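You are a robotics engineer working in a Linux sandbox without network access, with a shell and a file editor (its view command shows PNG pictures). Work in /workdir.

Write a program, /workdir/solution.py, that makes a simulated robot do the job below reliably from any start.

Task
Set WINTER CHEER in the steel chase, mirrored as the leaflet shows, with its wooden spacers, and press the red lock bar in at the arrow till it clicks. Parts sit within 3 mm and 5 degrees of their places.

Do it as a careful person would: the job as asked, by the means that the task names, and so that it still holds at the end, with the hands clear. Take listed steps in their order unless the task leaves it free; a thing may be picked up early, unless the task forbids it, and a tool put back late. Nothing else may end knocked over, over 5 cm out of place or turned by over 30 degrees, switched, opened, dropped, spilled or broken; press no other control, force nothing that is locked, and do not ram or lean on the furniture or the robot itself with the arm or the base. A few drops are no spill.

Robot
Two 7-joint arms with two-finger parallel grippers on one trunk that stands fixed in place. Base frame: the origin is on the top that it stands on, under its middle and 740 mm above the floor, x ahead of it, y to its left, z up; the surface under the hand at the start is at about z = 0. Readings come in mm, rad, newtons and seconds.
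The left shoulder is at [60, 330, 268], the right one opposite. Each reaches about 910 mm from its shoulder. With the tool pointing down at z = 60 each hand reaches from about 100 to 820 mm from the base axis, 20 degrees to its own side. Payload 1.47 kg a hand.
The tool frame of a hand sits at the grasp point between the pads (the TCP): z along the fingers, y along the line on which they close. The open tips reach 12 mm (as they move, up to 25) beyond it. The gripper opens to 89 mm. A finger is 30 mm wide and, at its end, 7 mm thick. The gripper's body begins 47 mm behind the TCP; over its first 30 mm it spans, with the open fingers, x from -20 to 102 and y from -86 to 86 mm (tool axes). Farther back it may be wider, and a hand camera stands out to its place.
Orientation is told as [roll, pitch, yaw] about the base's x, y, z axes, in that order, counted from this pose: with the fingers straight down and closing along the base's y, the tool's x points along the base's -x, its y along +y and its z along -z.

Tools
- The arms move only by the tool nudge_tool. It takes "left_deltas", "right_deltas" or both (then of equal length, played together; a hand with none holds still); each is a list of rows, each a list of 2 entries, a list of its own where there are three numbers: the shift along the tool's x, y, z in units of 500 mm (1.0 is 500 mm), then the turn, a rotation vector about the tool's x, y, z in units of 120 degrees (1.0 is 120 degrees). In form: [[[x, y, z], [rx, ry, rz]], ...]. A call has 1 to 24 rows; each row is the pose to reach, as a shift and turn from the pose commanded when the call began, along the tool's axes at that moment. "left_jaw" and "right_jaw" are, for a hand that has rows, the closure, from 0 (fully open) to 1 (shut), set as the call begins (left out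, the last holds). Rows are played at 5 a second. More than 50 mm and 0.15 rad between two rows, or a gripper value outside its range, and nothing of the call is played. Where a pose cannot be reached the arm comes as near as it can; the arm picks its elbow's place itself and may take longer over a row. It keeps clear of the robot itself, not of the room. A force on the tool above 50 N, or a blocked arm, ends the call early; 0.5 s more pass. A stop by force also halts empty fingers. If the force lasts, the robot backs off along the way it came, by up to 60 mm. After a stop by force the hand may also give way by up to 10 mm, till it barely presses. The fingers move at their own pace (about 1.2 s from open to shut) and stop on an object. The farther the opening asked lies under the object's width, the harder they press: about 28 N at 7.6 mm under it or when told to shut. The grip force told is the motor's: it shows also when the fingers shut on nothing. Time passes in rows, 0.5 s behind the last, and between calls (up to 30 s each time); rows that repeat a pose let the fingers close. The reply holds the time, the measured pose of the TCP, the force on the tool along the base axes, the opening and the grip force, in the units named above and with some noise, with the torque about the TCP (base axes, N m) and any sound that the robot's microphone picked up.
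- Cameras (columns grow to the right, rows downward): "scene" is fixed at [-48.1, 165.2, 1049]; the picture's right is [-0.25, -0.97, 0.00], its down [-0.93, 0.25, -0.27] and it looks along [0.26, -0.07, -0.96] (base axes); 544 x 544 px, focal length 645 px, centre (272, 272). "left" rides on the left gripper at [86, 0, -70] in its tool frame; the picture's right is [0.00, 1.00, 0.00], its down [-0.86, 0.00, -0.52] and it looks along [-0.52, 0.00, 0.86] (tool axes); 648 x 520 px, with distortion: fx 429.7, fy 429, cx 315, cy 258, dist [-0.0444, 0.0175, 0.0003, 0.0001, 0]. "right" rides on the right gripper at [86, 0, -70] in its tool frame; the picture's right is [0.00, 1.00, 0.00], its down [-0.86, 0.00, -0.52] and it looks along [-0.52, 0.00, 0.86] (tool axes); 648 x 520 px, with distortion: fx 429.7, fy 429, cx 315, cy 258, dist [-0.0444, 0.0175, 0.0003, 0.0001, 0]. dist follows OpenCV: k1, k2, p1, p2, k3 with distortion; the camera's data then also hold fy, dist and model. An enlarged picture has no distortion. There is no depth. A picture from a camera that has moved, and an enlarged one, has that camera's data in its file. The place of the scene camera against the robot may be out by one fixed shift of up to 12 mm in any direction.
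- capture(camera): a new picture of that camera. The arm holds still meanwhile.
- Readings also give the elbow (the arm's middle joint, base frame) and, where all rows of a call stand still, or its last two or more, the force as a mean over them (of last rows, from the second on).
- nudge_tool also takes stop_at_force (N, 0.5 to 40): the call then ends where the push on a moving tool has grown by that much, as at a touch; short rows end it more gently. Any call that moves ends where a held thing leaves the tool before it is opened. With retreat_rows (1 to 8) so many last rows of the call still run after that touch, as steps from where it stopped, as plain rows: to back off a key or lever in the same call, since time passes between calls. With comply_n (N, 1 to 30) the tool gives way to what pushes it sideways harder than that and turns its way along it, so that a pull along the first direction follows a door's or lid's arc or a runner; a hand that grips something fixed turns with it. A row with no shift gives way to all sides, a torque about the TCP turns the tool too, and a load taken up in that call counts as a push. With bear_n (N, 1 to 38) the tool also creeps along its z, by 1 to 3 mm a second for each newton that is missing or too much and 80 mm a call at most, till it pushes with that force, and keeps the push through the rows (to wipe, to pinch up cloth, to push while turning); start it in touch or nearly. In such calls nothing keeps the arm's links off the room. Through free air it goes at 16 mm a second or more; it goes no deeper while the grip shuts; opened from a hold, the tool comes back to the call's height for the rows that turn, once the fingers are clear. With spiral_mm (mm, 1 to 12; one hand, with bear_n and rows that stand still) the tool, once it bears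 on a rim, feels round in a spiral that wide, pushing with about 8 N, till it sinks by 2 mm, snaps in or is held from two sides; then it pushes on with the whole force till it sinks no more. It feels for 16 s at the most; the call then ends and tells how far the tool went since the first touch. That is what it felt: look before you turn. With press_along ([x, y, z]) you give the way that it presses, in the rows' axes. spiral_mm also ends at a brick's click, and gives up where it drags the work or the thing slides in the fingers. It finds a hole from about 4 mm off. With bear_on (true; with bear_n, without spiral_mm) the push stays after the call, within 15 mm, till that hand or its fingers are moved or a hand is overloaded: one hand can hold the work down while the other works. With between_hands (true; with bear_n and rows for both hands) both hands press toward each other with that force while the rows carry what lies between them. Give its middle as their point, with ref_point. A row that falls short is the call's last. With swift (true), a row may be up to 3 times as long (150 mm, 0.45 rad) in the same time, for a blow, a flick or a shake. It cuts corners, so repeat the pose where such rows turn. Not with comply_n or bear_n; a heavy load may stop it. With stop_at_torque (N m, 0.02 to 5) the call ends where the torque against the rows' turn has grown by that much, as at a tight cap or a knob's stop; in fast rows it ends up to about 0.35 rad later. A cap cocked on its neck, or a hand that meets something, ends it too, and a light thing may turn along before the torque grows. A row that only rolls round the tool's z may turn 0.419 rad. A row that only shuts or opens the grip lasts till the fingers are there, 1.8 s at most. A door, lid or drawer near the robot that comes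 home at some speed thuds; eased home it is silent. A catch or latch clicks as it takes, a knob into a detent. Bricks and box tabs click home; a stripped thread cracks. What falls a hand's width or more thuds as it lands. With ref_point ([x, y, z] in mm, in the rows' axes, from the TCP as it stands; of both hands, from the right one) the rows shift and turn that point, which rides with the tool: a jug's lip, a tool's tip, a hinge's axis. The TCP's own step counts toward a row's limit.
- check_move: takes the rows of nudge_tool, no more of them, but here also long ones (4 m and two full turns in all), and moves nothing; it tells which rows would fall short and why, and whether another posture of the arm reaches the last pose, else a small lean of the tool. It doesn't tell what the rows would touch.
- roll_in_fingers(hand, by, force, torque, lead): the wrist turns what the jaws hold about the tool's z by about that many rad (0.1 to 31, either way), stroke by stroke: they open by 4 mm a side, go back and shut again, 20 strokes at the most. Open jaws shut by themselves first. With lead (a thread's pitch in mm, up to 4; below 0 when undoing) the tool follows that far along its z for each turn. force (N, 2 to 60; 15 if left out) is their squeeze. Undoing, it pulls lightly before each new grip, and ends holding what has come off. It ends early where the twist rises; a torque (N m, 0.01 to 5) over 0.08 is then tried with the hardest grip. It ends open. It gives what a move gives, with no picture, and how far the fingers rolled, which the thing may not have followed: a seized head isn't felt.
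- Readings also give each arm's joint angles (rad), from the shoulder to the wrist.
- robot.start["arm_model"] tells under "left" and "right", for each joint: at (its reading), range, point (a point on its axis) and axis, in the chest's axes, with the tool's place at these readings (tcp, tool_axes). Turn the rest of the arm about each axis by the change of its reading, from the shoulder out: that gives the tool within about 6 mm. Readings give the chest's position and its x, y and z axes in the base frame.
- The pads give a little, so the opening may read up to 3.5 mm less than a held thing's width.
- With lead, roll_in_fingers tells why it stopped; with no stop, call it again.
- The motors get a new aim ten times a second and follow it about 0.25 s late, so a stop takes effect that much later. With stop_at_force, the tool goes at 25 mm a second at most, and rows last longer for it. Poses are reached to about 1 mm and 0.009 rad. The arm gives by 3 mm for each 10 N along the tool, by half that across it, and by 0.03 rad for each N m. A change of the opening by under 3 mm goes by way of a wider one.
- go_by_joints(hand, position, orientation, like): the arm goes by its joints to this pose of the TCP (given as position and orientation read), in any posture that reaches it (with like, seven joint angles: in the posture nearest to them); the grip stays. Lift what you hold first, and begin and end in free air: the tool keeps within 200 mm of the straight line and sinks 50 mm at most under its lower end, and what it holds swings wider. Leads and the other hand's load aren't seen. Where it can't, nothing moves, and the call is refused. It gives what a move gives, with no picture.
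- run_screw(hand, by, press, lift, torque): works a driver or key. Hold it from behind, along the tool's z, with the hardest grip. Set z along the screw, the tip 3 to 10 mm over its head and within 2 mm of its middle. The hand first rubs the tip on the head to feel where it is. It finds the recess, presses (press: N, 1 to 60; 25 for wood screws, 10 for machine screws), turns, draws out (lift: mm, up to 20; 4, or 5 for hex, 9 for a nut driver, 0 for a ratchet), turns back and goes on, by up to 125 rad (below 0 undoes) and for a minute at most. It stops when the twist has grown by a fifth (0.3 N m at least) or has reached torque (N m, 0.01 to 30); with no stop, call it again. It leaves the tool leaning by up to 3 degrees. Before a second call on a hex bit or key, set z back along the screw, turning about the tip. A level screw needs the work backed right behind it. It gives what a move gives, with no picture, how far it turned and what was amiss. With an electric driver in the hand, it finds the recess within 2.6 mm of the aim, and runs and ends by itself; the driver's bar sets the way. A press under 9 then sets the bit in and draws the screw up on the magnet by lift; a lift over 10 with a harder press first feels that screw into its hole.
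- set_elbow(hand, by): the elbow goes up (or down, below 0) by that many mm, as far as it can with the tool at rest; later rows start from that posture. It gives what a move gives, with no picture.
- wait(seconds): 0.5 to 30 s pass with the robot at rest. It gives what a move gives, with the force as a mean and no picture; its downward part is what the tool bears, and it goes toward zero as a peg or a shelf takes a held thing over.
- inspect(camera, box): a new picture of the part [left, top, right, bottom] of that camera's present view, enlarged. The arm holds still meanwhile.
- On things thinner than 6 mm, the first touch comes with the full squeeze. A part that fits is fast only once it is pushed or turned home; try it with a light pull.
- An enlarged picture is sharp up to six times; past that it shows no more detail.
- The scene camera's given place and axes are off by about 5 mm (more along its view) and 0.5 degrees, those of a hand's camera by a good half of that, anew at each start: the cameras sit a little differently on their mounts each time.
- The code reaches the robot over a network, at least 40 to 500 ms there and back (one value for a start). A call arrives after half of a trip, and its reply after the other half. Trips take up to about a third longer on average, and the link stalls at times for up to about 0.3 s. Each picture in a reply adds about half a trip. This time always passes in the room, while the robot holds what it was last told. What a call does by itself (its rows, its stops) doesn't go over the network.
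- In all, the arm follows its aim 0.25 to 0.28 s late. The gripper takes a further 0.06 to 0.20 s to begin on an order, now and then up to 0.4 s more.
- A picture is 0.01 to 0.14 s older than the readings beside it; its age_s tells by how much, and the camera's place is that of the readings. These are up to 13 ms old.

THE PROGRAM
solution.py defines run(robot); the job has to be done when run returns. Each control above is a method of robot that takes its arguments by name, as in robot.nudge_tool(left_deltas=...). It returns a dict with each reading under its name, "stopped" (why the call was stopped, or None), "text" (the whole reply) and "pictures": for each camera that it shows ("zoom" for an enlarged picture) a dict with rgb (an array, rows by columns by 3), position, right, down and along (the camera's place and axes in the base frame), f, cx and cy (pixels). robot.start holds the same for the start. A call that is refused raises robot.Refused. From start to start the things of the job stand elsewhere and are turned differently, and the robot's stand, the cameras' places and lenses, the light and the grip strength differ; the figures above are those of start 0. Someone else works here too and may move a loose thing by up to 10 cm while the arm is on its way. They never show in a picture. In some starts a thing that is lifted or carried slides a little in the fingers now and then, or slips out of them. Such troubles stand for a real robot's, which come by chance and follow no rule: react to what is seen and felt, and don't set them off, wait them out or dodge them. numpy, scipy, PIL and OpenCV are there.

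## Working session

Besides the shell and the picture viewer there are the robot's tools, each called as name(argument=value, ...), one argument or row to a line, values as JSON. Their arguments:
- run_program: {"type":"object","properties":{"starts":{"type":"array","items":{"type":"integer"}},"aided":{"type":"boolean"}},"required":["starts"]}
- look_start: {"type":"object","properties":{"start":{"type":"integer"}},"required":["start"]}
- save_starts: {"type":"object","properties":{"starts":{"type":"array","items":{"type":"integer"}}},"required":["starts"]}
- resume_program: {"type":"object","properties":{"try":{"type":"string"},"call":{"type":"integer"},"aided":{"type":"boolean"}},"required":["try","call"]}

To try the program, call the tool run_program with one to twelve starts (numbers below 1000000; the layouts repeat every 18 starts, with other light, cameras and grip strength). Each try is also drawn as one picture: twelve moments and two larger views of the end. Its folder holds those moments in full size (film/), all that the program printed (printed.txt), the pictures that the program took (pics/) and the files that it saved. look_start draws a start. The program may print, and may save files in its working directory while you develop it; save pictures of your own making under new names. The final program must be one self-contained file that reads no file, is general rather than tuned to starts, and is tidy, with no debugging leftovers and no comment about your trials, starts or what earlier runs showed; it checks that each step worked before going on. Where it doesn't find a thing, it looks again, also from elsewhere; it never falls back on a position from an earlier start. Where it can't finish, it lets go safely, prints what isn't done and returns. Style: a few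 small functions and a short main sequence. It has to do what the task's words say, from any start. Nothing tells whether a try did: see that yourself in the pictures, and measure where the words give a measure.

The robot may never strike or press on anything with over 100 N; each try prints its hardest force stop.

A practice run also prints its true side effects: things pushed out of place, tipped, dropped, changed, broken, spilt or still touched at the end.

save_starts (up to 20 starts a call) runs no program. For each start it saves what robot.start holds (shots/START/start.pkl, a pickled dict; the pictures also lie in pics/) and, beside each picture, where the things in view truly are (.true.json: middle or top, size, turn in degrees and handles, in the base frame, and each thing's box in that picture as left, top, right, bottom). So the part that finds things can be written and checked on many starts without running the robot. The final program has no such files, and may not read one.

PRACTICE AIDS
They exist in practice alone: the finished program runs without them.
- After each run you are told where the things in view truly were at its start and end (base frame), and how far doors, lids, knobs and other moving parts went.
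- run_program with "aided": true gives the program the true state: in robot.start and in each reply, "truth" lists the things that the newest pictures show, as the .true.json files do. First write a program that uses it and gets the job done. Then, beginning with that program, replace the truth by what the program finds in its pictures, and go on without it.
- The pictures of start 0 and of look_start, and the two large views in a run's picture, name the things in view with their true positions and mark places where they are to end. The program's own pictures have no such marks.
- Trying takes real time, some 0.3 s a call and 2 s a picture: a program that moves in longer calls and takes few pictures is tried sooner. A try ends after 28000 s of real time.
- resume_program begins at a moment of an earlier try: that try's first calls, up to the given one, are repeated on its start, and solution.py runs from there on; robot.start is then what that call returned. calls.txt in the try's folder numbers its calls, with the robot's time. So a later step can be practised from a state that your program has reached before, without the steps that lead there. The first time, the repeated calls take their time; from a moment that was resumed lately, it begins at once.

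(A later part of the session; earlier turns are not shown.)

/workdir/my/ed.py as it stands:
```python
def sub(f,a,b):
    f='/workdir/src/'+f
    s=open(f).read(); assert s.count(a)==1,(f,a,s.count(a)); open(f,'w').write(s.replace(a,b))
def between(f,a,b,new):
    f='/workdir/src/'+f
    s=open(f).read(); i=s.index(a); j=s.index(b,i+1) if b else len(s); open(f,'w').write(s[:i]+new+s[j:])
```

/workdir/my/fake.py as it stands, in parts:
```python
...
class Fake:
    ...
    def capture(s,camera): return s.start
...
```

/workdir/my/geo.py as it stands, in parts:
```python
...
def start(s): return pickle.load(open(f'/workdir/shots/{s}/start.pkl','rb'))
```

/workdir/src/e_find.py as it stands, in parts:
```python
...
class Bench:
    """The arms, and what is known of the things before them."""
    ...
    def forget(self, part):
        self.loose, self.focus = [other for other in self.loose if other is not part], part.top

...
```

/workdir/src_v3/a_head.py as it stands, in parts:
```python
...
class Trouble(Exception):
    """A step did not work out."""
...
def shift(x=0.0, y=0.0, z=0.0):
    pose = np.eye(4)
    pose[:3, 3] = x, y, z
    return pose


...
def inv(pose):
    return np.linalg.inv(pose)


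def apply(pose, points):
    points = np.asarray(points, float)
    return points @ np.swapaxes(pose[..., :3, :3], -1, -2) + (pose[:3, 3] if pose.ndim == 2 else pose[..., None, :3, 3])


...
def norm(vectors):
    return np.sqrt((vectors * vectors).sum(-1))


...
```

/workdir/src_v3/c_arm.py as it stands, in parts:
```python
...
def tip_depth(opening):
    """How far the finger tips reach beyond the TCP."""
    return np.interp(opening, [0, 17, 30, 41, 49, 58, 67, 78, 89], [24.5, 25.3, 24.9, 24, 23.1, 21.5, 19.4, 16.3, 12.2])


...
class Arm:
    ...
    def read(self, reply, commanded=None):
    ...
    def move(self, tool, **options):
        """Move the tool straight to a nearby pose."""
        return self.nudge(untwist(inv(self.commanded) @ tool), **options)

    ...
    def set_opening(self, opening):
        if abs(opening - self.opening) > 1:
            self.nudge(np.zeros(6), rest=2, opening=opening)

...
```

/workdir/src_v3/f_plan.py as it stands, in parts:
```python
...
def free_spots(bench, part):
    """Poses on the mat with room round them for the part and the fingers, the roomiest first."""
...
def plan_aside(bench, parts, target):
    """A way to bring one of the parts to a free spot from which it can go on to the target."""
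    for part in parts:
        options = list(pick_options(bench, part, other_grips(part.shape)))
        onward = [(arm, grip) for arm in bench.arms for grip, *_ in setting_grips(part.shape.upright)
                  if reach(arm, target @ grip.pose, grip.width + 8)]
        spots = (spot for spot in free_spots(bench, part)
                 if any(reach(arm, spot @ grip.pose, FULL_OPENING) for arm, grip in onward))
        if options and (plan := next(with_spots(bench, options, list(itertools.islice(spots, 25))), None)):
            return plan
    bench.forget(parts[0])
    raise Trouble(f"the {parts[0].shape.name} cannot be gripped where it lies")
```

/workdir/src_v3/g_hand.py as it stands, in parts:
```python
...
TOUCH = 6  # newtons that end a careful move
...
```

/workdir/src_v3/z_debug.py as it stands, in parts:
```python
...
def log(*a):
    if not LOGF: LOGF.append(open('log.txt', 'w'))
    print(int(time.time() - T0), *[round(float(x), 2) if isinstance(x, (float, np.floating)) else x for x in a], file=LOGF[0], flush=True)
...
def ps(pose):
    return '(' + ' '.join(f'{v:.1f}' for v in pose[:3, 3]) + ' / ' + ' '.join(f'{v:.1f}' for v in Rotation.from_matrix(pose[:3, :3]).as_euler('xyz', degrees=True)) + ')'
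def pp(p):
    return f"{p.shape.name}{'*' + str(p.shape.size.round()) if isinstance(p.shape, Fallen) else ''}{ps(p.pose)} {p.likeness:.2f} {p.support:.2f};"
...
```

```bash
cd /workdir; cat src/e_find.py; cat src/z_debug.py; cat my/t54.py; cat src/build.sh src/mk.sh src/strip.sh; cat src/x_press.py
```

```text
# ---------------------------------------------------------------- finding things

SURE = 0.72  # the score from which a part is taken to be there


class Bench:
    """The arms, and what is known of the things before them."""

    def __init__(self, robot):
        self.room = Room()
        self.arms = left, right = [Arm(robot, side, self.room) for side in SHOULDERS]
        left.other, right.other = right, left
        self.loose, self.placed = [], []
        self.focus = None  # where something last went missing
        self.dropped = set()  # shapes that may lie in any way
        self.taken_spots = []  # where a part met something unknown as it was put down
        self.failed = []  # arms and tool poses that did not lead to a grip

    def known(self, shape):
        return [part for part in self.loose if part.shape.upright is shape]

    def forget(self, part):
        self.loose, self.focus = [other for other in self.loose if other is not part], part.top

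    def lose(self, part):
        """Forget a part that may now lie in any way."""
        self.dropped.add(part.shape.upright)
        self.forget(part)

    def doubt(self, part):
        """Count a miss against a loose part. It is sought anew if it may not lie as was thought."""
        part.misses += 1
        if part in self.loose and (part.misses > 1 or part.shape.upright in self.dropped):
            self.lose(part)

    def note(self, part):
        """Add a loose part, in place of whatever was thought to lie there."""
        kept = [other for other in self.loose if other.shape is CHASE or other.distance(part.middle) > -3]
        self.loose = [other for other in kept if other is not part] + [part]

    def beside(self, part):
        return [other for other in self.loose + self.placed if other is not part]

    def ground(self, points):
        """Height of the table, the mat or the chase's floor under points."""
        height = self.room.ground(points)
        for chase in self.known(CHASE):
            local = apply(inv(chase.pose), points) * (1, 1, 0) + (0, 0, FLOOR)
            inside = (abs(local[..., :2]) < POCKET + 4).all(-1)
            height = np.where(inside, apply(chase.pose, local)[..., Z].round(), height)
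        return height


def aim(point, distance, yaw, lean):
    """The tool pose that puts a point in the middle of the hand's picture."""
    camera = turn(Z, yaw) @ turn(Y, lean) @ DOWN @ CAMERA
    camera[:3, 3] = point - distance * camera[:3, Z]
    return camera @ inv(CAMERA)


def go_to_one(arms, tools, opening=FULL_OPENING):
    """Bring an arm to whichever of the tool poses is the easiest to reach. Gives that arm, or None."""
    options = [(arm.best_posture([tool], opening, arm.joints), arm) for arm in arms for tool in tools]
    for (_, joints), arm in sorted((option for option in options if option[0]), key=lambda option: option[0][0])[:4]:
        with contextlib.suppress(Trouble):
            arm.travel(joints)
            arm.nudge(np.zeros(6), opening=opening)
            return arm
    return None


def plan_lookouts(bench, cells):
    """Arms and postures high above the table, each with how well it sees these cells."""
    offset = RANDOM.uniform(-25, 25, 3)
    for arm, x, y, yaw in itertools.product(bench.arms, (130, 270, 410), (-150, 0, 160, 320), range(4)):
        y = SHOULDERS[arm.side][Y] - y * np.sign(SHOULDERS[arm.side][Y])
        tool = aim(offset + (x, y, 400), 0, yaw * np.pi / 2, 0.35)
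        if found := arm.best_posture([tool], FULL_OPENING):
            cost, joints = found
            own, other = arm_spheres(arm.side, joints, FULL_OPENING), arm_spheres(arm.other.side, PARKED, FULL_OPENING)
            yield arm, joints, in_sight(tool @ CAMERA, np.r_[own, other], cells) / (1 + cost / 10)


def tour(bench, beyond_wall=0):
    """Go from lookout to lookout, first round the focus, until all the table has been in sight."""
    for yaw in (0, 2, -2) if bench.focus is not None else ():
        tools = [aim(bench.focus, distance, yaw + swing, 0.3) @ shift(x=-35)
                 for distance in (250, 320) for swing in (-0.7, 0, 0.7)]
        if arm := go_to_one(bench.arms, tools):
            yield arm
    cells = grid(np.arange(0, 620, 25), np.arange(bench.room.wall[Y, 3] - beyond_wall, 470, 25), [20])
    lookouts, unseen, last = list(plan_lookouts(bench, cells)), np.ones(len(cells)), None
    while lookouts:
        gains = [sight @ unseen * (1.4 if arm is last else 1) for arm, _, sight in lookouts]
        if max(gains) < 1:
            return
        last, joints, sight = lookouts.pop(np.argmax(gains))
        try:
            last.travel(joints)
        except Trouble:
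            continue
        unseen[sight > 0] = 0
        last.set_opening(FULL_OPENING)
        yield last


def find_border(wood, points, outward, guess, reach, swing):
    """Contrast and pose, near the guess, of an outline that has bare wood on its outer side only."""
    shifts, found = grid(*[np.arange(-r, r + 1, 3) for r in reach]), []
    for yaw in np.arange(-swing, swing + 0.001, 0.01):
        pose = guess @ turn(Z, yaw)
        sides = [apply(pose, points + step * np.array(outward))[:, :2] + shifts[:, None] for step in (4, -4)]
        contrast = np.subtract(*[sample(wood, side[..., ::-1] / 2 + len(wood) / 2).mean(1) for side in sides])
        found.append((contrast.max(), shift(*shifts[contrast.argmax()]) @ pose))
    return max(found, key=lambda entry: entry[0])


def measure_room(bench):
    """Look round until the mat and the leaflet's foot stand out from the wooden table."""
    cells = grid(np.arange(-800, 800, 2), np.arange(-800, 800, 2), [0])
    total, count = np.zeros((2, len(cells)), np.float32)
    rim = prism_edges(rectangle(-MAT_SIZE / 2, MAT_SIZE / 2), 0, 0, 20)
    foot = np.r_[grid([0], np.linspace(-205, 205, 42), [0]), grid(range(2, 14, 2), (-210, 210), [0])]
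    foot_outward = [(-1, 0, 0)] * 42 + [(0, -1, 0), (0, 1, 0)] * 6
    wall_foot = grid(range(-150, 151, 10), [0], [0])
    for arm in itertools.islice(tour(bench, beyond_wall=150), 7):
        view = arm.picture()
        seen = view.shows(cells) & (norm(cells - view.eye) < 1.6 * view.eye[Z])
        warmth = ndimage.map_coordinates(view.colour(WOOD, 0.9), view.pixels(cells[seen]).T[::-1], order=0)
        total[seen] += np.tanh((warmth - np.percentile(warmth, 90) + 0.3) / 0.1)
        count[seen] += 1
    wood = cv2.GaussianBlur((total / np.maximum(count, 1)).reshape(800, 800), (0, 0), 1.5)
    mat_contrast, mat = find_border(wood, rim[:, 0], rim[:, 2], shift(340, -30), (130, 220), 0.2)
    foot_contrast, leaflet = find_border(wood, foot, foot_outward, mat @ shift(175), (90, 90), 0.15)
    wall_contrast, wall = find_border(wood, wall_foot, (0, 1, 0), mat @ shift(y=-530), (0, 90), 0)
    log('room', mat_contrast, ps(mat), foot_contrast, ps(inv(mat) @ leaflet), wall_contrast, ps(inv(mat) @ wall))  #DEBUG
    if min(mat_contrast, foot_contrast) < 0.7:
        raise Trouble("the mat and the leaflet were not made out")
    bench.room.mat, bench.room.leaflet, bench.room.leaflet_half = mat, leaflet, 216
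    bench.room.wall = wall if wall_contrast > 1 else mat @ shift(y=-525)


def spots(view, colour=RED):
    """Places that have more of a colour than their surroundings, the clearest first. All upright parts are reddish."""
    shrink = min(1.1 / view.scale(view.point(view.centre, 20)), 1)
    red = cv2.resize(view.colour(colour, 1.35), None, fx=shrink, fy=shrink, interpolation=cv2.INTER_AREA)
    levels = np.uint8(np.clip((red - np.median(red)) * 200 + 60, 0, 255))
    excess = cv2.GaussianBlur(np.maximum(np.float32(levels) - cv2.medianBlur(levels, 75), 0) / 200, (0, 0), 5)
    peaks = (excess == ndimage.maximum_filter(excess, 21)) & (excess > 0.035)
    pixels = np.argwhere(peaks)[np.argsort(-excess[peaks]), ::-1]
    return view.point((pixels + 0.5) / shrink - 0.5, 19)


def search(view, shape, point, reach, anchor=0.0):
    """The best fit of a shape that stands, turned any way, within reach of a point (by a spot anchor along its x)."""
    step = 1.3 + shape.size.max() / 70
    yaws = np.arange(0, np.pi if shape.symmetric else 2 * np.pi, 3.5 * step / shape.size.max())
    rough = [match(view, shape, flat(*point, yaw) @ shift(-anchor), reach, step) for yaw in yaws]
    return fit(view, best_of(rough), RESTING, FAR)


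def ink_likeness(view, part):
    """How well the ink of a letter agrees with the picture, point by point."""
    face = grid(*[np.linspace(-r, r, round(r / 0.3)) for r in part.shape.size[:2] / 2 - 1.5], [LETTER_HEIGHT])
    rays = face - apply(inv(part.pose), view.eye)
    depths = np.linspace(0, LETTER_HEIGHT - LETTER_BODY, 3)
    ink = [part.shape.inked(face - rays / rays[:, 2:] * depth) for depth in depths]
    tan = sample(view.colour(TAN, blur_for(0.3 * view.scale(part.top))), view.pixels(apply(part.pose, face))[None])[0]
    low, high = np.percentile(tan, (30, 96))
    tan = np.clip((tan - low) / (high - low + 1e-6), 0.15, 0.6)
    return -np.corrcoef(tan, 0.4 * ink[0] + 0.6 * np.any(ink, 0))[0, 1] if np.ptp(tan) else 0


def read_letter(view, part):
    """The letter, and its way up, that fits best where a letter was found."""
    turns = [turn(Z, k * np.pi / 2) for k in range(0, 4, 1 if part.shape.size[X] > 35 else 2)]
    rivals = [shape for shape in LETTERS.values() if abs(shape.size[X] - part.shape.size[X]) < 5]
    fits = [fit(view, Part(shape, part.pose @ way), reaches=reaches)
            for shape in rivals for way in turns for reaches in (NEAR, FAR)]
    log('read', *[(p.shape.name, round(float(ink_likeness(view, p)), 2), round(float(p.score), 2)) for p in sorted(fits, key=lambda p: -ink_likeness(view, p))[:3]])  #DEBUG
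    return max(fits, key=lambda letter: ink_likeness(view, letter) + letter.score / 2)


def read_part(view, part):
    """Settle which letter a part is, or on which side the lock bar has its tab."""
    if part.shape is LOCK:
        ways = [part.pose, part.pose @ shift(LOCK.boxes[0, 1, X]) @ turn(Z, np.pi)]
        return best_of(fit(view, Part(LOCK, pose), reaches=NEAR) for pose in ways)
    return read_letter(view, part) if isinstance(part.shape, Letter) else part


def level_out(bench, view, part, others):
    """The part lying flat on the mat, on the table or in the chase, if that fits the picture about as well."""
    ground = (bench.room if part.shape is CHASE else bench).ground(part.corners)
    if np.ptp(ground) or abs(ground[0] - part.pose[Z, 3]) > 4:
        return part
    level = fit(view, Part(part.shape, flat(*part.top[:2], ground[0], yaw_of(part.pose))), others=others)
    return level if level.score > part.score - 0.04 else part


def zoom_on(arm, view, point, half):
    """An enlarged picture of a square of that half width round a point."""
    size = PICTURE / PICTURE[1] * np.clip(half * view.scale(point), 44, 259)
    centre = np.clip(view.pixels(point), size, PICTURE - size)
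    return arm.picture([*centre - size, *centre + size])


def identify(bench, arm, view, spot):
    """The part that makes a spot in a view, or None."""
    foot = np.r_[spot[:2], bench.ground(spot)]
    for shape, reach, anchor in ((CHASE, 9, ARROW[:, X].mean()), (LOCK, 48, 0), (BAR, 75, 0)):
        if not any(part.shape.upright is shape for part in bench.beside(None)):
            part = read_part(view, search(view, shape, foot, reach, anchor))
            log('big', pp(part))  #DEBUG
            if part.score > SURE and part.likeness > 0.7:
                return part
    close = zoom_on(arm, view, spot, 55)
    fits = [search(close, shape, foot, 12) for shape in (SPACER, *LETTERS.values())]
    log('small', spot, *[pp(p) for p in sorted(fits, key=lambda p: -p.score)[:2]])  #DEBUG
    part = best_of(fits)
    if part.shape is LETTERS["I"]:  # it may be one stroke of a wider letter
        part = best_of([part, *(search(close, shape, part.pose[:3, 3], 14) for shape in LETTERS.values())])
    part = read_part(close, part)
    return part if part.score > SURE else None


def scan(bench, arm, view, held=()):
    """Bring the list of loose parts up to date with a view. Gives the new finds that need a closer look first."""
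    found, doubtful = spots(view), []
    for part in list(bench.loose):
        in_view = in_sight(view.camera, view.robot, part.corners).all()
        plain = part.shape is not CHASE and part.shape.upright not in bench.dropped
        if plain and in_view and not (part.distance(found) < 9).any() and fit(view, part, RESTING, FAR).score < 0.6:
            log('gone', pp(part))  #DEBUG
            bench.loose.remove(part)
    clear = in_sight(view.camera, view.robot, found) & view.shows(found, held)
    for spot in found[clear & (bench.room.distance(found) > 3)]:
        new = all(part.distance(spot) > 9 for part in bench.beside(None) + doubtful)
        if new and (part := identify(bench, arm, view, spot)):
            log('found', pp(part), versus(arm, part))  #DEBUG
            if part.shape in bench.dropped and not (isinstance(part.shape, Letter) and part.score > 0.88):
                doubtful.append(part)
            else:
                bench.note(part)
    return doubtful


def middle_box(zoom):
    return [*CENTRE - PICTURE / zoom / 2, *CENTRE + PICTURE / zoom / 2]


def read_way_up(bench, part):
    """Settle from straight above which way up a letter lies that looks nearly alike both ways."""
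    if arm := go_to_one(bench.arms, [aim(part.top, 200, k * np.pi / 4, CAMERA_LEAN) for k in range(8)]):
        view = arm.picture(middle_box(3.5))
        letter = read_letter(view, relocate(view, part))
        log('WAYUP', pp(part), pp(letter))  #DEBUG
        if letter.score > SURE and letter.pose[:3, X] @ part.pose[:3, X] < 0:
            part.pose = part.pose @ turn(Z, np.pi)


def views_round(bench, part):
    """Close pictures of a part from its four sides, as far as the arms get there."""
    for quarter in range(4):
        yaws = yaw_of(part.pose) + quarter * np.pi / 2 + np.array([-0.4, 0.4])
        if arm := go_to_one(bench.arms, [aim(part.top, 170, yaw, lean) for yaw in yaws for lean in (-0.2, 0)]):
            yield arm.picture()


def bare_share(views, part):
    """How much of a fallen letter's +x side is bare wood, as against ink."""
    width, length, height = part.shape.size
    along, across = np.linspace(-0.4, 0.4, 15) * length, np.linspace(0.15, 0.85, 9)
    view = max(views, key=lambda view: apply(inv(part.pose), view.eye)[X])
    side, top = [sample(view.colour(OCHRE, 0.9), view.pixels(apply(part.pose, points))[None]) for points in
                 (grid([width / 2], along, across * height), grid((across - 0.5) * width, along, [height]))]
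    log('ink', np.percentile(side, (10, 50, 90)), np.percentile(top, (10, 50, 90)))  #DEBUG
    return (side > np.median(top) - 0.1).mean() if apply(inv(part.pose), view.eye)[X] > 50 else 0.7


def height_above_ground(bench, part):
    return (part.corners[:, Z] - bench.ground(part.corners)).min()


def is_borne(bench, part):
    """Whether a part rests on the ground or on other parts, rather than in the air."""
    propped = any(other.distance(part.outline).min() < 4 for other in bench.beside(None))
    return propped or height_above_ground(bench, part) < 6


def resting_score(bench, part):
    """The score of a fit, lowered if it has the part sunk into the ground or hovering just above it."""
    height = height_above_ground(bench, part)
    return part.score - 0.1 * (2 < abs(height) < 6) if height > -6 else 0


def examine(bench, view, part):
    """Work out from several sides what lies, and how, where a view showed a dropped part; None if nothing does."""
    views = list(views_round(bench, part)) or [view]
    ray = (part.middle - view.eye) / norm(part.middle - view.eye)
    poses = [shift(*ray * depth) @ part.pose for depth in range(-30, 46, 3)]
    pose = max(poses, key=lambda pose: sum(match(each, part.shape, pose).likeness for each in views))
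    part = fit(views[0], Part(part.shape, pose), TUMBLED, (6, *FAR), more_views=views[1:])
    upright, others, middle = part.shape.upright, bench.beside(None), part.pose @ shift(*part.shape.boxes[0].mean(0))
    rivals = [Part(shape, middle @ turn(Z, quarter * np.pi / 2) @ shift(*-shape.boxes[0].mean(0)))
              for shape in (upright, *fallen_shapes(upright)) for quarter in range(2 if shape.symmetric else 4)]
    rivals += [search(views[0], shape, (*part.middle[:2], bench.ground(part.middle)), 14) for shape in LETTERS.values()]
    fits = [fit(views[0], rival, TUMBLED, FAR, others, views[1:]) for rival in rivals]
    part = max(fits, key=lambda each: resting_score(bench, each))
    log('examined', len(views), *[pp(p) for p in sorted(fits, key=lambda p: -p.score)[:2]], versus(None, part))  #DEBUG
    plausible = (len(views) > 2 or is_borne(bench, part)) and all(other.distance(part.middle) > 2 for other in others)
    if part.score < SURE - 0.05 or not resting_score(bench, part) or not plausible:
        return None
    ways = [replace(part, pose=part.pose @ turn(Z, yaw)) for yaw in (0, np.pi)]
    return min(ways, key=lambda way: bare_share(views, way)) if part.shape.colour == OCHRE else part


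def find_dropped(bench, view, upright):
    """Search a view for a part that may lie on any face, on the table or on other things."""
    others, fits = bench.beside(None), []
    for shape in (upright, *fallen_shapes(upright)):
        found = spots(view, OCHRE if shape.colour == OCHRE else RED)
        for spot in found[view.shows(found) & (bench.room.distance(found) > 3)][:30]:
            piled = any(part.distance(spot) < 20 for part in others)
            for height in bench.ground(spot) + np.array([0, 11, 22] if piled else [0]):
                x, y, _ = view.point(view.pixels(spot), height + shape.size[Z])
                fits.append(search(view, shape, (x, y, height), shape.size.max() / 2 - 6))
    fits = [part for part in fits if all(other.distance(part.middle) > 2 for other in others)]
    fits = [relocate(view, part) for part in sorted(fits, key=lambda part: -part.score)[:12]]
    log('dropped?', *[pp(p) for p in sorted(fits, key=lambda part: -part.score)[:4]])  #DEBUG
    while fits and (guess := best_of(fits)).score > SURE:
        if part := examine(bench, view, guess):
            return bench.note(part)
        fits = [other for other in fits if not guess.covers(view.eye, other.middle[None], beyond=True)]


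def reread_doubles(bench):
    """Read from close by the letters of which there seem to be several, for one of them may be another."""
    for part in [part for part in bench.loose if isinstance(part.shape, Letter) and len(bench.known(part.shape)) > 1]:
        for view in itertools.islice(views_round(bench, part), 1):
            if (letter := read_letter(view, relocate(view, part))).score > SURE:
                bench.note(letter)


def look_for(bench, shapes, rounds=3):
    """Look round until all these shapes are known to lie somewhere."""
    def missing():
        return {shape for shape in shapes if len(bench.known(shape)) < shapes.count(shape)}

    for attempt in range(rounds):
        if attempt == 1 and missing():
            reread_doubles(bench)
        if attempt == 2 and missing():
            bench.loose = [part for part in bench.loose if not isinstance(part.shape, Letter)]
        lookouts = tour(bench)
        while missing() and (arm := next(lookouts, None)):
            view = arm.picture()
            for guess in scan(bench, arm, view):
                if part := examine(bench, view, guess):
                    bench.note(part)
            for shape in missing() & bench.dropped:
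                find_dropped(bench, view, shape)
    if missing():
        raise NotFound("not found: " + ", ".join(shape.name for shape in missing()))


def calibrate_camera(bench, arm):
    """Learn how a camera sits on its mount by looking at one letter from all round."""
    letters = [part for part in bench.loose if isinstance(part.shape, Letter) and part.shape.size[X] > 20
               and not bench.ground(part.corners).any()
               and (abs(apply(inv(bench.room.mat), part.top)[:2]) < MAT_SIZE / 2 - 15).all()]
    if not letters:
        raise Trouble("no letter lies flat on the mat")
    letter = min(letters, key=lambda part: (part.misses, norm(part.top - (330, SHOULDERS[arm.side][Y] / 3, 0))))
    stands = (-2, 150, 0), (-1, 150, 0), (-1, 250, 0.45), (0, 150, 0), (1, 180, -0.25), (1, 150, 0)
    views = []
    for quarter, distance, lean in stands:
        if go_to_one([arm], [aim(letter.top, distance, quarter * np.pi / 2 + yaw, lean) for yaw in (-0.4, 0, 0.4)]):
            views.append(arm.picture(middle_box(2)))
    start = Part(letter.shape, flat(*letter.pose[:2, 3], 0, yaw_of(letter.pose)))
    fix, agreement = calibrate(views, start) if len(views) > 3 else (None, 0)
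    log('calibrated', arm.side, len(views), None if fix is None else fix * (1, 1, 1, 1e3, 1e3, 1e3, 100), agreement, pp(start), versus(arm, start))  #DEBUG
    if agreement < SURE:
        letter.misses += 1
        raise Trouble(f"the {arm.side} camera's pictures do not agree")
    arm.camera_fix = fix


import pickle, time
np.set_printoptions(precision=2, suppress=True, linewidth=200)
LOGF = []
T0 = time.time()
def log(*a):
    if not LOGF: LOGF.append(open('log.txt', 'w'))
    print(int(time.time() - T0), *[round(float(x), 2) if isinstance(x, (float, np.floating)) else x for x in a], file=LOGF[0], flush=True)
def extra(r):
    return ' | '.join(l[:110] for l in r['text'].split('\n') if not l.startswith(('left_', 'right_', 'chest', 'clock', 'left joints allow', 'right joints allow')))
def ps(pose):
    return '(' + ' '.join(f'{v:.1f}' for v in pose[:3, 3]) + ' / ' + ' '.join(f'{v:.1f}' for v in Rotation.from_matrix(pose[:3, :3]).as_euler('xyz', degrees=True)) + ')'
def pp(p):
    return f"{p.shape.name}{'*' + str(p.shape.size.round()) if isinstance(p.shape, Fallen) else ''}{ps(p.pose)} {p.likeness:.2f} {p.support:.2f};"
TRUTH = [[]]
def versus(arm, part):
    if not TRUTH[0]: return ''
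    c = apply(part.pose, (0, 0, part.shape.size[Z] / 2))
    t = min(TRUTH[0], key=lambda t: np.linalg.norm(c[:2] - t['centre'][:2]))
    return f"TRUE {t['name']} d={c[:2] - t['centre'][:2]} yaw {t['yaw']} tilt {t['tilt']} z {t['foot_top_z']}"
SAVED = [0]
def keep(view, reply):
    if 'truth' in reply:
        t = reply['truth']; TRUTH[0] = t['things'] if isinstance(t, dict) else t
    d = {k: v for k, v in view.raw.items()}
    d['rgb'] = cv2.imencode('.jpg', d['rgb'], [cv2.IMWRITE_JPEG_QUALITY, 97, cv2.IMWRITE_JPEG_SAMPLING_FACTOR, cv2.IMWRITE_JPEG_SAMPLING_FACTOR_444])[1]
    SAVED[0] += 1
    with open('views.pkl', 'ab') as f: pickle.dump(dict(tag='', n=SAVED[0], raw=d, tool=view.tool, side=view.side, opening=view.opening, fix=view.fix, robot=view.robot, truth=TRUTH[0]), f)
    log('view', SAVED[0])
import pickle,sys,numpy as np,types,time
sys.path.insert(0,'/workdir')
from solution import *
import solution as S
def mkbench(run,start=None):
    room,parts,fix=pickle.load(open(f'/workdir/runs/{run}/bench.pkl','rb'))
    st=pickle.load(open('/workdir/shots/1/start.pkl','rb'))
    b=Bench(types.SimpleNamespace(start=st)); vars(b.room).update(room)
    sh={s.name:s for s in (*LETTERS.values(),SPACER,BAR,LOCK,CHASE)}
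    b.loose=[Part(sh[n],p) for n,p in parts]
    return b
if __name__=='__main__':
    b=mkbench('044_start199')
    print([(p.shape.name,p.pose[:2,3].round().tolist()) for p in b.loose], b.room.mat[:2,3], np.degrees(yaw_of(b.room.mat)))
    b.loose=[p for p in b.loose if p.shape is not BAR]
    for p in b.loose:
        if norm(p.pose[:2,3]-(399,288))<10: p.pose=flat(354,317,0,np.radians(66))
    F=fallen_shapes(BAR)[0]; print(F.size)
    bar=Part(F,flat(396,-53,0,0)); b.loose.append(bar)
    opts=list(pick_options(b,bar,other_grips(F))); print(len(opts))
    sp=free_spots(b,bar); print([(s[:2,3].round().tolist(),round(np.degrees(yaw_of(s)))) for s in sp])
    try:
        plan,d=plan_next(b,SLOTS[0]); print(plan.target.round(1))
    except Trouble as e: print(e)
#!/bin/bash
cd /workdir/src; cat "$@" > /workdir/solution.py
#!/bin/bash
cd /workdir/src; ./build.sh [a-w]_*.py z_debug.py; cd ..; python3 -c "import solution"
#!/bin/bash
cd /workdir/src; cat [a-w]_*.py | grep -v '#DEBUG$' > /workdir/solution.py; cd ..; python3 -c "import solution"; wc -l solution.py

def run(robot):
    bench = Bench(robot)
    arm = min(bench.arms, key=lambda a: a.tool[2, 3]); start = arm.commanded
    def show():
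        r = robot.capture(camera=arm.side); t = r['truth']; t = t['things'] if isinstance(t, dict) else t
        t = min(t, key=lambda t: np.linalg.norm(np.subtract(t['centre'][:2], start[:2, 3])))
        print('   ', t['name'], t['centre'], t['yaw'], t['tilt'], t['foot_top_z'])
    print(arm.side, ps(start), arm.opening); show()
    for force in (5, 10, 15, 20):
        arm.move(shift(z=-HOVER - 7) @ start, row_length=0.8, stop_at_force=force)
        print(force, round(arm.tool[Z, 3] - start[Z, 3] + HOVER, 2), arm.force, arm.reply[arm.side + '_torque'], arm.reply['stopped']); show()
    arm.move(start); show()
```

View /workdir/my/a.png

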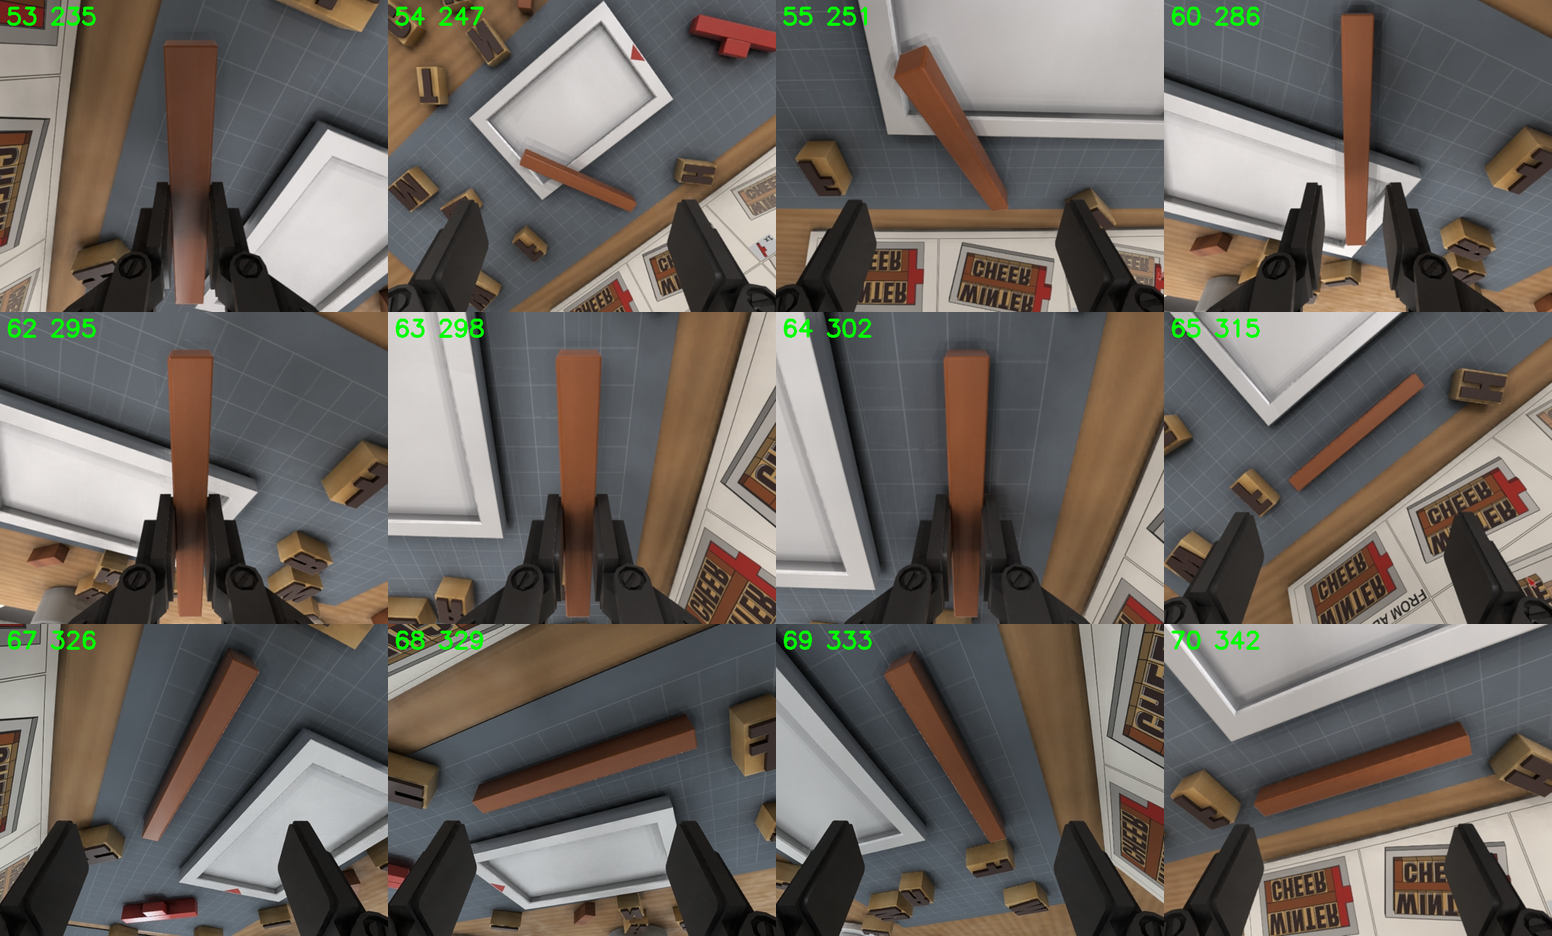

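```bash
cd /workdir; sed -n 160,184p runs/045_start217/calls.txt | cut -c1-330; cat src/d_view.py | sed -n 1,60p
```

```text
160 285.7 s capture
161 287.5 s nudge_tool
162 287.7 s capture
163 289.2 s nudge_tool
164 291.1 s nudge_tool
165 293.0 s nudge_tool
166 294.8 s nudge_tool
167 294.9 s capture
168 296.0 s nudge_tool
169 298.2 s go_by_joints
170 298.3 s capture
171 302.0 s nudge_tool
172 302.2 s capture
173 304.1 s nudge_tool
174 305.4 s nudge_tool
175 307.0 s nudge_tool
176 308.8 s nudge_tool
177 310.1 s nudge_tool
178 312.4 s go_by_joints
179 314.4 s nudge_tool
180 314.6 s capture
181 315.6 s inspect
182 320.0 s go_by_joints
183 322.1 s go_by_joints
184 323.7 s go_by_joints
# ---------------------------------------------------------------- pictures

CAMERA_LEAN = 0.5432
CAMERA = shift(86, 0, -70) @ turn(Y, -CAMERA_LEAN) @ turn(Z, np.pi / 2)  # a hand camera in its tool's frame
FOCAL, CENTRE, PICTURE = 429.5, np.array([315, 258]), np.array([648, 520])
SHADE, CONTRAST = 0.6, 0.05  # the share of brightness that edges disregard, and the change that makes a clear edge


class View:
    """A picture of a hand camera, with where the camera and the robot were."""

    def __init__(self, picture, arm):
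        self.raw, self.side, self.fix = picture, arm.side, np.array(arm.camera_fix)  #DEBUG
        self.rgb = np.ascontiguousarray(picture["rgb"])
        self.tool, self.opening = arm.tool.copy(), arm.opening
        axes = Rotation.from_matrix(np.transpose([picture[key] for key in ("right", "down", "along")]))
        self.tool[:3, :3] = axes.as_matrix() @ CAMERA[:3, :3].T
        self.robot = np.r_[arm.spheres(), arm.other.spheres()]
        self.told_focal = np.array([picture["f"], picture.get("fy", picture["f"])])
        self.centre = np.array([picture["cx"], picture["cy"]]) - 0.5
        self.radial = picture.get("dist", (0, 0))[:2]
        self.correct(arm.camera_fix)

    def correct(self, fix):
        """Apply a calibration: the camera's shift and turn on its mount, and the error of its focal length."""
        self.camera = self.tool @ CAMERA @ twist(fix[:6])
        self.eye, self.focal = self.camera[:3, 3], self.told_focal * (1 + fix[6])

    def pixels(self, points):
        local = (points - self.eye) @ self.camera[:3, :3]
        ray = local[..., :2] / np.maximum(local[..., 2:], 1e-3)
        square = np.minimum((ray * ray).sum(-1, keepdims=True), 4)
        return ray * (1 + square * (self.radial[0] + square * self.radial[1])) * self.focal + self.centre

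    def point(self, pixels, height):
        """Where the rays through pixels are at this height."""
        ray = (pixels - self.centre) / self.focal
        square = (ray * ray).sum(-1, keepdims=True)
        ray = ray / (1 + square * (self.radial[0] + square * self.radial[1]))
        ray = np.concatenate([ray, np.ones_like(square)], -1) @ self.camera[:3, :3].T
        return self.eye + ray * (height - self.eye[Z]) / ray[..., 2:]

    def scale(self, point):
        """Pixels to the mm at a point."""
        return self.focal[0] / max((point - self.eye) @ self.camera[:3, Z], 30)

    def shows(self, points, parts=()):
        """Which points lie in the picture and are hidden neither by the fingers nor by these parts."""
        pixels = self.pixels(points)
        seen = ((pixels > 2) & (pixels < np.array(self.rgb.shape[1::-1]) - 3)).all(1)
        half = self.opening / 2
        finger = np.array([(-17, half + 1.5, -60), (17, half + 17, tip_depth(self.opening) + 1)])
        for box in (finger, np.sort(finger * (1, -1, 1), 0)):
            seen &= ~box_crossed(apply(inv(self.tool), self.eye), apply(inv(self.tool), points), *box)
        for part in parts:
            if (part.distance(points) < 40).any():
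                seen &= ~part.covers(self.eye, points)
        return seen
```

```bash
cd /workdir/src; cat > x_tip.py <<'EOF'

def run(robot):
    bench = Bench(robot)
    arm = min(bench.arms, key=lambda a: a.tool[2, 3]); start = arm.commanded
    def show(tag=''):
        r = robot.capture(camera=arm.side); t = r['truth']; t = t['things'] if isinstance(t, dict) else t
        t = min(t, key=lambda t: np.linalg.norm(np.subtract(t['centre'][:2], start[:2, 3])))
        c = apply(inv(start), t['centre'])
        print('   ', tag, 'tool y %.1f tipz %.1f open %.1f' % ((inv(start) @ arm.tool)[1, 3], apply(arm.tool, (0, 0, tip_depth(arm.opening)))[2], arm.opening), t['name'], c, t['yaw'], t['tilt'], t['foot_top_z'])
    print(arm.side, ps(start), arm.opening); show()
    arm.set_opening(31); show('open')
    for across, up in ((6.5, 1), (2.5, 3), (2.5, 3), (2.5, 3), (4, .5), (4, .5), (4, .5)):
        arm.move(shift(z=up) @ arm.commanded @ shift(y=across), row_length=3, stop_at_force=TOUCH); show()
EOF
./build.sh [a-w]_*.py z_debug.py x_tip.py
```

```text
(no output)
```

resume_program(
  try="045_start217",
  call=172,
  aided=true,
)

```text
start 217: the program ran to its end; ended at 315 s after 17 calls; force stops 0; side effects: none; picture: runs/046_start217/film.png
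truly, at the start (base frame, mm): steel chase middle [274.0, -6.0, 8.0], turned -91.0 degrees; letter w block middle [387.0, -276.0, 12.0], turned -81.0 degrees; letter i block middle [174.0, 151.0, 12.0], turned 142.0 degrees; letter n block middle [159.0, -29.0, 11.0], turned 85.0 degrees; letter t block middle [149.0, -113.0, 11.0], turned -130.0 degrees; letter e block middle [502.0, 243.0, 10.0], turned 37.0 degrees; letter r block middle [278.0, -198.0, 12.0], turned 170.0 degrees; spacing block middle [145.0, 41.0, 7.0], turned -135.0 degrees; letter c block middle [77.0, -91.0, 10.0], turned -83.0 degrees; letter h block middle [437.0, 63.0, 12.0], turned -47.0 degrees; letter e block middle [399.0, 288.0, 12.0], turned 67.0 degrees; letter e block middle [157.0, -286.0, 11.0], turned 61.0 degrees; letter r block middle [91.0, -18.0, 10.0], turned 64.0 degrees; spacing block middle [176.0, -421.0, 7.0], turned 107.0 degrees; spacing bar middle [403.0, -55.0, 8.0], turned -70.0 degrees; lock bar middle [338.0, 187.0, 10.0], turned 129.0 degrees
truly, at the end (base frame, mm): steel chase middle [274.0, -6.0, 8.0], turned -91.0 degrees; letter w block middle [387.0, -276.0, 12.0], turned -81.0 degrees; letter i block middle [174.0, 151.0, 12.0], turned 142.0 degrees; letter n block middle [159.0, -29.0, 11.0], turned 85.0 degrees; letter t block middle [149.0, -113.0, 11.0], turned -130.0 degrees; letter e block middle [502.0, 243.0, 10.0], turned 37.0 degrees; letter r block middle [278.0, -198.0, 12.0], turned 170.0 degrees; spacing block middle [145.0, 41.0, 7.0], turned -135.0 degrees; letter c block middle [77.0, -91.0, 10.0], turned -83.0 degrees; letter h block middle [437.0, 63.0, 12.0], turned -47.0 degrees; letter e block middle [354.0, 317.0, 12.0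], turned 66.0 degrees; letter e block middle [157.0, -286.0, 11.0], turned 61.0 degrees; letter r block middle [91.0, -18.0, 10.0], turned 64.0 degrees; spacing bar middle [396.0, -52.0, 9.0], turned 90.0 degrees; lock bar middle [338.0, 187.0, 10.0], turned 129.0 degrees; letter f block middle [378.0, -167.0, 12.0], turned -89.0 degrees
right (394.6 -53.0 35.3 / -179.5 -0.4 89.9) 14.7
     tool y -0.0 tipz 10.1 open 14.7 spacing bar [-0.16 -0.39 23.3 ] 90.0 91 [2.0, 21.0]
    open tool y -0.1 tipz 10.5 open 31.1 spacing bar [ 0.81 -0.37 26.31] 90.0 90 [0.0, 18.0]
     tool y 6.3 tipz 11.7 open 31.1 spacing bar [ 0.81 -0.37 26.31] 90.0 90 [0.0, 18.0]
     tool y 9.2 tipz 14.7 open 31.1 spacing bar [-0.18  1.64 26.29] 90.0 90 [0.0, 18.0]
     tool y 11.5 tipz 17.6 open 31.1 spacing bar [ 0.82  1.63 26.29] 90.0 90 [0.0, 18.0]
     tool y 14.0 tipz 19.9 open 31.1 spacing bar [ 0.82  1.63 26.29] 90.0 90 [0.0, 18.0]
     tool y 18.6 tipz 20.5 open 31.1 spacing bar [ 0.82  1.63 26.29] 90.0 90 [0.0, 18.0]
     tool y 22.0 tipz 21.4 open 31.1 spacing bar [ 0.82  1.63 26.29] 90.0 90 [0.0, 18.0]
     tool y 25.8 tipz 22.7 open 31.1 spacing bar [ 0.82  1.63 26.29] 90.0 90 [0.0, 18.0]
```

```bash
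cd /workdir/src; cat > x_tip.py <<'EOF'

def run(robot):
    bench = Bench(robot)
    arm = min(bench.arms, key=lambda a: a.tool[2, 3]); start = arm.commanded
    def show(tag=''):
        st = arm.reply['stopped']
        r = robot.capture(camera=arm.side); t = r['truth']; t = t['things'] if isinstance(t, dict) else t
        t = min(t, key=lambda t: np.linalg.norm(np.subtract(t['centre'][:2], start[:2, 3])))
        c = apply(inv(start), t['centre'])
        print('   ', tag, 'tool y %.1f tipz %.1f open %.1f' % ((inv(start) @ arm.tool)[1, 3], apply(arm.tool, (0, 0, tip_depth(arm.opening)))[2], arm.opening), c[:2], t['yaw'], t['tilt'], t['foot_top_z'], arm.force, bool(st))
    arm.set_opening(23); show('open')
    arm.move(start @ shift(z=-15), row_length=7)
    arm.move(start @ shift(0, -7, -15)); show('above')
    arm.move(start @ shift(0, -7, 0), row_length=0.8, stop_at_force=3); show('touch')
    for across, down in ((3, 0), (3, 0), (3, .6), (3, 1.3), (3, 2), (4, 0), (4, 0)):
        arm.move(arm.commanded @ shift(0, across, down), row_length=3); show()
EOF
./build.sh [a-w]_*.py z_debug.py x_tip.py
```

```text
(no output)
```

resume_program(
  try="045_start217",
  call=172,
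  aided=true,
)

```text
start 217: the program ran to its end; ended at 321 s after 21 calls; force stops 0; side effects: none; picture: runs/047_start217/film.png
truly, at the start (base frame, mm): steel chase middle [274.0, -6.0, 8.0], turned -91.0 degrees; letter w block middle [387.0, -276.0, 12.0], turned -81.0 degrees; letter i block middle [174.0, 151.0, 12.0], turned 142.0 degrees; letter n block middle [159.0, -29.0, 11.0], turned 85.0 degrees; letter t block middle [149.0, -113.0, 11.0], turned -130.0 degrees; letter e block middle [502.0, 243.0, 10.0], turned 37.0 degrees; letter r block middle [278.0, -198.0, 12.0], turned 170.0 degrees; spacing block middle [145.0, 41.0, 7.0], turned -135.0 degrees; letter c block middle [77.0, -91.0, 10.0], turned -83.0 degrees; letter h block middle [437.0, 63.0, 12.0], turned -47.0 degrees; letter e block middle [399.0, 288.0, 12.0], turned 67.0 degrees; letter e block middle [157.0, -286.0, 11.0], turned 61.0 degrees; letter r block middle [91.0, -18.0, 10.0], turned 64.0 degrees; spacing block middle [176.0, -421.0, 7.0], turned 107.0 degrees; spacing bar middle [403.0, -55.0, 8.0], turned -70.0 degrees; lock bar middle [338.0, 187.0, 10.0], turned 129.0 degrees
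truly, at the end (base frame, mm): steel chase middle [274.0, -6.0, 8.0], turned -91.0 degrees; letter w block middle [387.0, -276.0, 12.0], turned -81.0 degrees; letter i block middle [174.0, 151.0, 12.0], turned 142.0 degrees; letter n block middle [159.0, -29.0, 11.0], turned 85.0 degrees; letter t block middle [149.0, -113.0, 11.0], turned -130.0 degrees; letter e block middle [502.0, 243.0, 10.0], turned 37.0 degrees; letter r block middle [278.0, -198.0, 12.0], turned 170.0 degrees; spacing block middle [145.0, 41.0, 7.0], turned -135.0 degrees; letter c block middle [77.0, -91.0, 10.0], turned -83.0 degrees; letter h block middle [437.0, 63.0, 12.0], turned -47.0 degrees; letter e block middle [354.0, 317.0, 12.0], turned 66.0 degrees; letter e block middle [157.0, -286.0, 11.0], turned 61.0 degrees; letter r block middle [91.0, -18.0, 10.0], turned 64.0 degrees; spacing bar middle [405.0, -52.0, 9.0], turned 90.0 degrees; lock bar middle [338.0, 187.0, 10.0], turned 129.0 degrees; letter f block middle [378.0, -167.0, 12.0], turned -89.0 degrees
    open tool y -0.1 tipz 10.2 open 23.3 [ 0.71 -0.36] 90.0 90 [0.0, 18.0] [0.5 0.3 0.6] False
    above tool y -6.2 tipz 26.2 open 23.3 [ 0.71 -0.36] 90.0 90 [0.0, 18.0] [ 0.4  0.  -0.1] False
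    touch tool y -6.5 tipz 17.9 open 23.3 [ 0.71 -0.36] 90.0 92 [0.0, 18.0] [-0.2  0.1  1. ] True
     tool y -4.1 tipz 18.1 open 23.3 [ 0.71 -0.36] 90.0 90 [0.0, 18.0] [ 0.9 -0.3 -0.5] False
     tool y -0.8 tipz 17.9 open 23.3 [ 0.71 -0.36] 90.0 90 [0.0, 18.0] [ 1.   0.1 -0.1] False
     tool y 1.4 tipz 17.7 open 23.3 [ 0.71 -0.36] 90.0 90 [0.0, 18.0] [-0.4 -0.5 -0.9] False
     tool y 4.3 tipz 16.3 open 23.3 [0.72 0.64] 90.0 90 [0.0, 18.0] [-0.4  0.  -0.4] False
     tool y 7.0 tipz 13.7 open 23.3 [0.72 2.64] 90.0 90 [0.0, 18.0] [-0.2 -1.4  0.5] False
     tool y 11.3 tipz 14.1 open 23.3 [0.72 7.64] 90.0 90 [0.0, 18.0] [-0.6  0.4 -0.6] False
     tool y 14.4 tipz 14.1 open 23.3 [ 0.73 10.64] 90.0 90 [0.0, 18.0] [-0.7 -0.6 -0.1] False
```

```bash
cd /workdir/src; python3 - <<'EOF'
s=open('x_tip.py').read()
s=s.replace("((3, 0), (3, 0), (3, .6), (3, 1.3), (3, 2), (4, 0), (4, 0))","((0, 2), (3, 0), (3, 0), (3, .6), (3, 1.3), (3, 1), (4, 0), (4, 0))")
open('x_tip.py','w').write(s)
EOF
./build.sh [a-w]_*.py z_debug.py x_tip.py
```

```text
(no output)
```

resume_program(
  try="045_start217",
  call=172,
  aided=true,
)

```text
start 217: the program crashed; ended at 318 s after 19 calls; force stops 0; side effects: none; picture: runs/048_start217/film.png
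truly, at the start (base frame, mm): steel chase middle [274.0, -6.0, 8.0], turned -91.0 degrees; letter w block middle [387.0, -276.0, 12.0], turned -81.0 degrees; letter i block middle [174.0, 151.0, 12.0], turned 142.0 degrees; letter n block middle [159.0, -29.0, 11.0], turned 85.0 degrees; letter t block middle [149.0, -113.0, 11.0], turned -130.0 degrees; letter e block middle [502.0, 243.0, 10.0], turned 37.0 degrees; letter r block middle [278.0, -198.0, 12.0], turned 170.0 degrees; spacing block middle [145.0, 41.0, 7.0], turned -135.0 degrees; letter c block middle [77.0, -91.0, 10.0], turned -83.0 degrees; letter h block middle [437.0, 63.0, 12.0], turned -47.0 degrees; letter e block middle [399.0, 288.0, 12.0], turned 67.0 degrees; letter e block middle [157.0, -286.0, 11.0], turned 61.0 degrees; letter r block middle [91.0, -18.0, 10.0], turned 64.0 degrees; spacing block middle [176.0, -421.0, 7.0], turned 107.0 degrees; spacing bar middle [403.0, -55.0, 8.0], turned -70.0 degrees; lock bar middle [338.0, 187.0, 10.0], turned 129.0 degrees
truly, at the end (base frame, mm): 
    open tool y -0.1 tipz 10.2 open 23.3 [ 0.71 -0.36] 90.0 90 [0.0, 18.0] [0.5 0.3 0.6] False
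    above tool y -6.2 tipz 26.2 open 23.3 [ 0.71 -0.36] 90.0 90 [0.0, 18.0] [ 0.4  0.  -0.1] False
    touch tool y -6.5 tipz 17.9 open 23.3 [ 0.71 -0.36] 90.0 92 [0.0, 18.0] [-0.2  0.1  1. ] True
     tool y -6.5 tipz 17.7 open 23.3 [ 0.71 -0.36] 90.0 92 [0.0, 18.0] [-0.2  0.4  3. ] False
     tool y -3.1 tipz 17.5 open 23.3 [-0.28  1.63] 90.0 103 [0.0, 21.0] [1.2 0.4 2. ] False
     tool y -0.1 tipz 16.7 open 23.3 [-0.27  3.62] 90.0 112 [0.0, 22.0] [0.1 0.9 2.7] False
     tool y 2.3 tipz 15.8 open 23.3 [-0.26  4.61] 90.0 121 [0.0, 23.0] [0.3 0.2 1. ] False
     tool y 5.3 tipz 14.5 open 23.3 [-0.26  8.62] 90.0 146 [0.0, 23.0] [ 0.2 -0.4  0. ] False
Traceback (most recent call last):
  File "solution.py", line 1936, in run
    arm.move(arm.commanded @ shift(0, across, down), row_length=3); show()
                                                                    ~~~~^^
  File "solution.py", line 1928, in show
    t = min(t, key=lambda t: np.linalg.norm(np.subtract(t['centre'][:2], start[:2, 3])))
ValueError: min() iterable argument is empty
```

```bash
cd /workdir; cp -r src src_v4; cd my; python3 - <<'EOF'
from ed import *
sub('f_plan.py', "    bench.forget(parts[0])\n    raise Trouble(f\"the {parts[0].shape.name} cannot be gripped", "        log('ASIDE', pp(part), len(options), len(onward), len(free_spots(bench, part)), *map(pp, bench.loose))  #DEBUG\n    bench.forget(parts[0])\n    raise Trouble(f\"the {parts[0].shape.name} cannot be gripped")
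EOF
cd ../src; tail -8 f_plan.py; ./mk.sh
```

```text
                 if any(reach(arm, spot @ grip.pose, FULL_OPENING) for arm, grip in onward))
        if options and (plan := next(with_spots(bench, options, list(itertools.islice(spots, 25))), None)):
            return plan
        log('ASIDE', pp(part), len(options), len(onward), len(free_spots(bench, part)), *map(pp, bench.loose))  #DEBUG
    bench.forget(parts[0])
    raise Trouble(f"the {parts[0].shape.name} cannot be gripped where it lies")
```

run_program(
  starts=[217],
)

```text
start 217: the program ran to its end; ended at 1241 s after 774 calls; force stops 0; side effects: none; picture: runs/049_start217/film.png
truly, at the start (base frame, mm): steel chase middle [274.0, -6.0, 8.0], turned -91.0 degrees; letter w block middle [387.0, -276.0, 12.0], turned -81.0 degrees; letter i block middle [174.0, 151.0, 12.0], turned 142.0 degrees; letter n block middle [159.0, -29.0, 11.0], turned 85.0 degrees; letter t block middle [149.0, -113.0, 11.0], turned -130.0 degrees; letter e block middle [502.0, 243.0, 10.0], turned 37.0 degrees; letter r block middle [278.0, -198.0, 12.0], turned 170.0 degrees; spacing block middle [145.0, 41.0, 7.0], turned -135.0 degrees; letter c block middle [77.0, -91.0, 10.0], turned -83.0 degrees; letter h block middle [437.0, 63.0, 12.0], turned -47.0 degrees; letter e block middle [399.0, 288.0, 12.0], turned 67.0 degrees; letter e block middle [157.0, -286.0, 11.0], turned 61.0 degrees; letter r block middle [91.0, -18.0, 10.0], turned 64.0 degrees; spacing block middle [176.0, -421.0, 7.0], turned 107.0 degrees; spacing bar middle [403.0, -55.0, 8.0], turned -70.0 degrees; lock bar middle [338.0, 187.0, 10.0], turned 129.0 degrees
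truly, at the end (base frame, mm): steel chase middle [274.0, -6.0, 8.0], turned -91.0 degrees; letter w block middle [304.0, -72.0, 20.0], turned -91.0 degrees; letter i block middle [304.0, -45.0, 20.0], turned -91.0 degrees; letter n block middle [305.0, -25.0, 20.0], turned -91.0 degrees; letter t block middle [305.0, 1.0, 20.0], turned -91.0 degrees; letter e block middle [244.0, -12.0, 20.0], turned -91.0 degrees; letter r block middle [306.0, 49.0, 20.0], turned -91.0 degrees; spacing block middle [242.0, -83.0, 17.0], turned 89.0 degrees; letter c block middle [243.0, -63.0, 20.0], turned -91.0 degrees; letter h block middle [243.0, -37.0, 20.0], turned -91.0 degrees; letter e block middle [306.0, 24.0, 20.0], turned -91.0 degrees; letter e block middle [245.0, 11.0, 20.0], turned -91.0 degrees; letter r block middle [246.0, 35.0, 20.0], turned -91.0 degrees; spacing block middle [246.0, 57.0, 17.0], turned -91.0 degrees; spacing bar middle [275.0, -14.0, 16.0], turned 89.0 degrees; lock bar middle [276.0, 80.0, 18.0], turned -91.0 degrees
```

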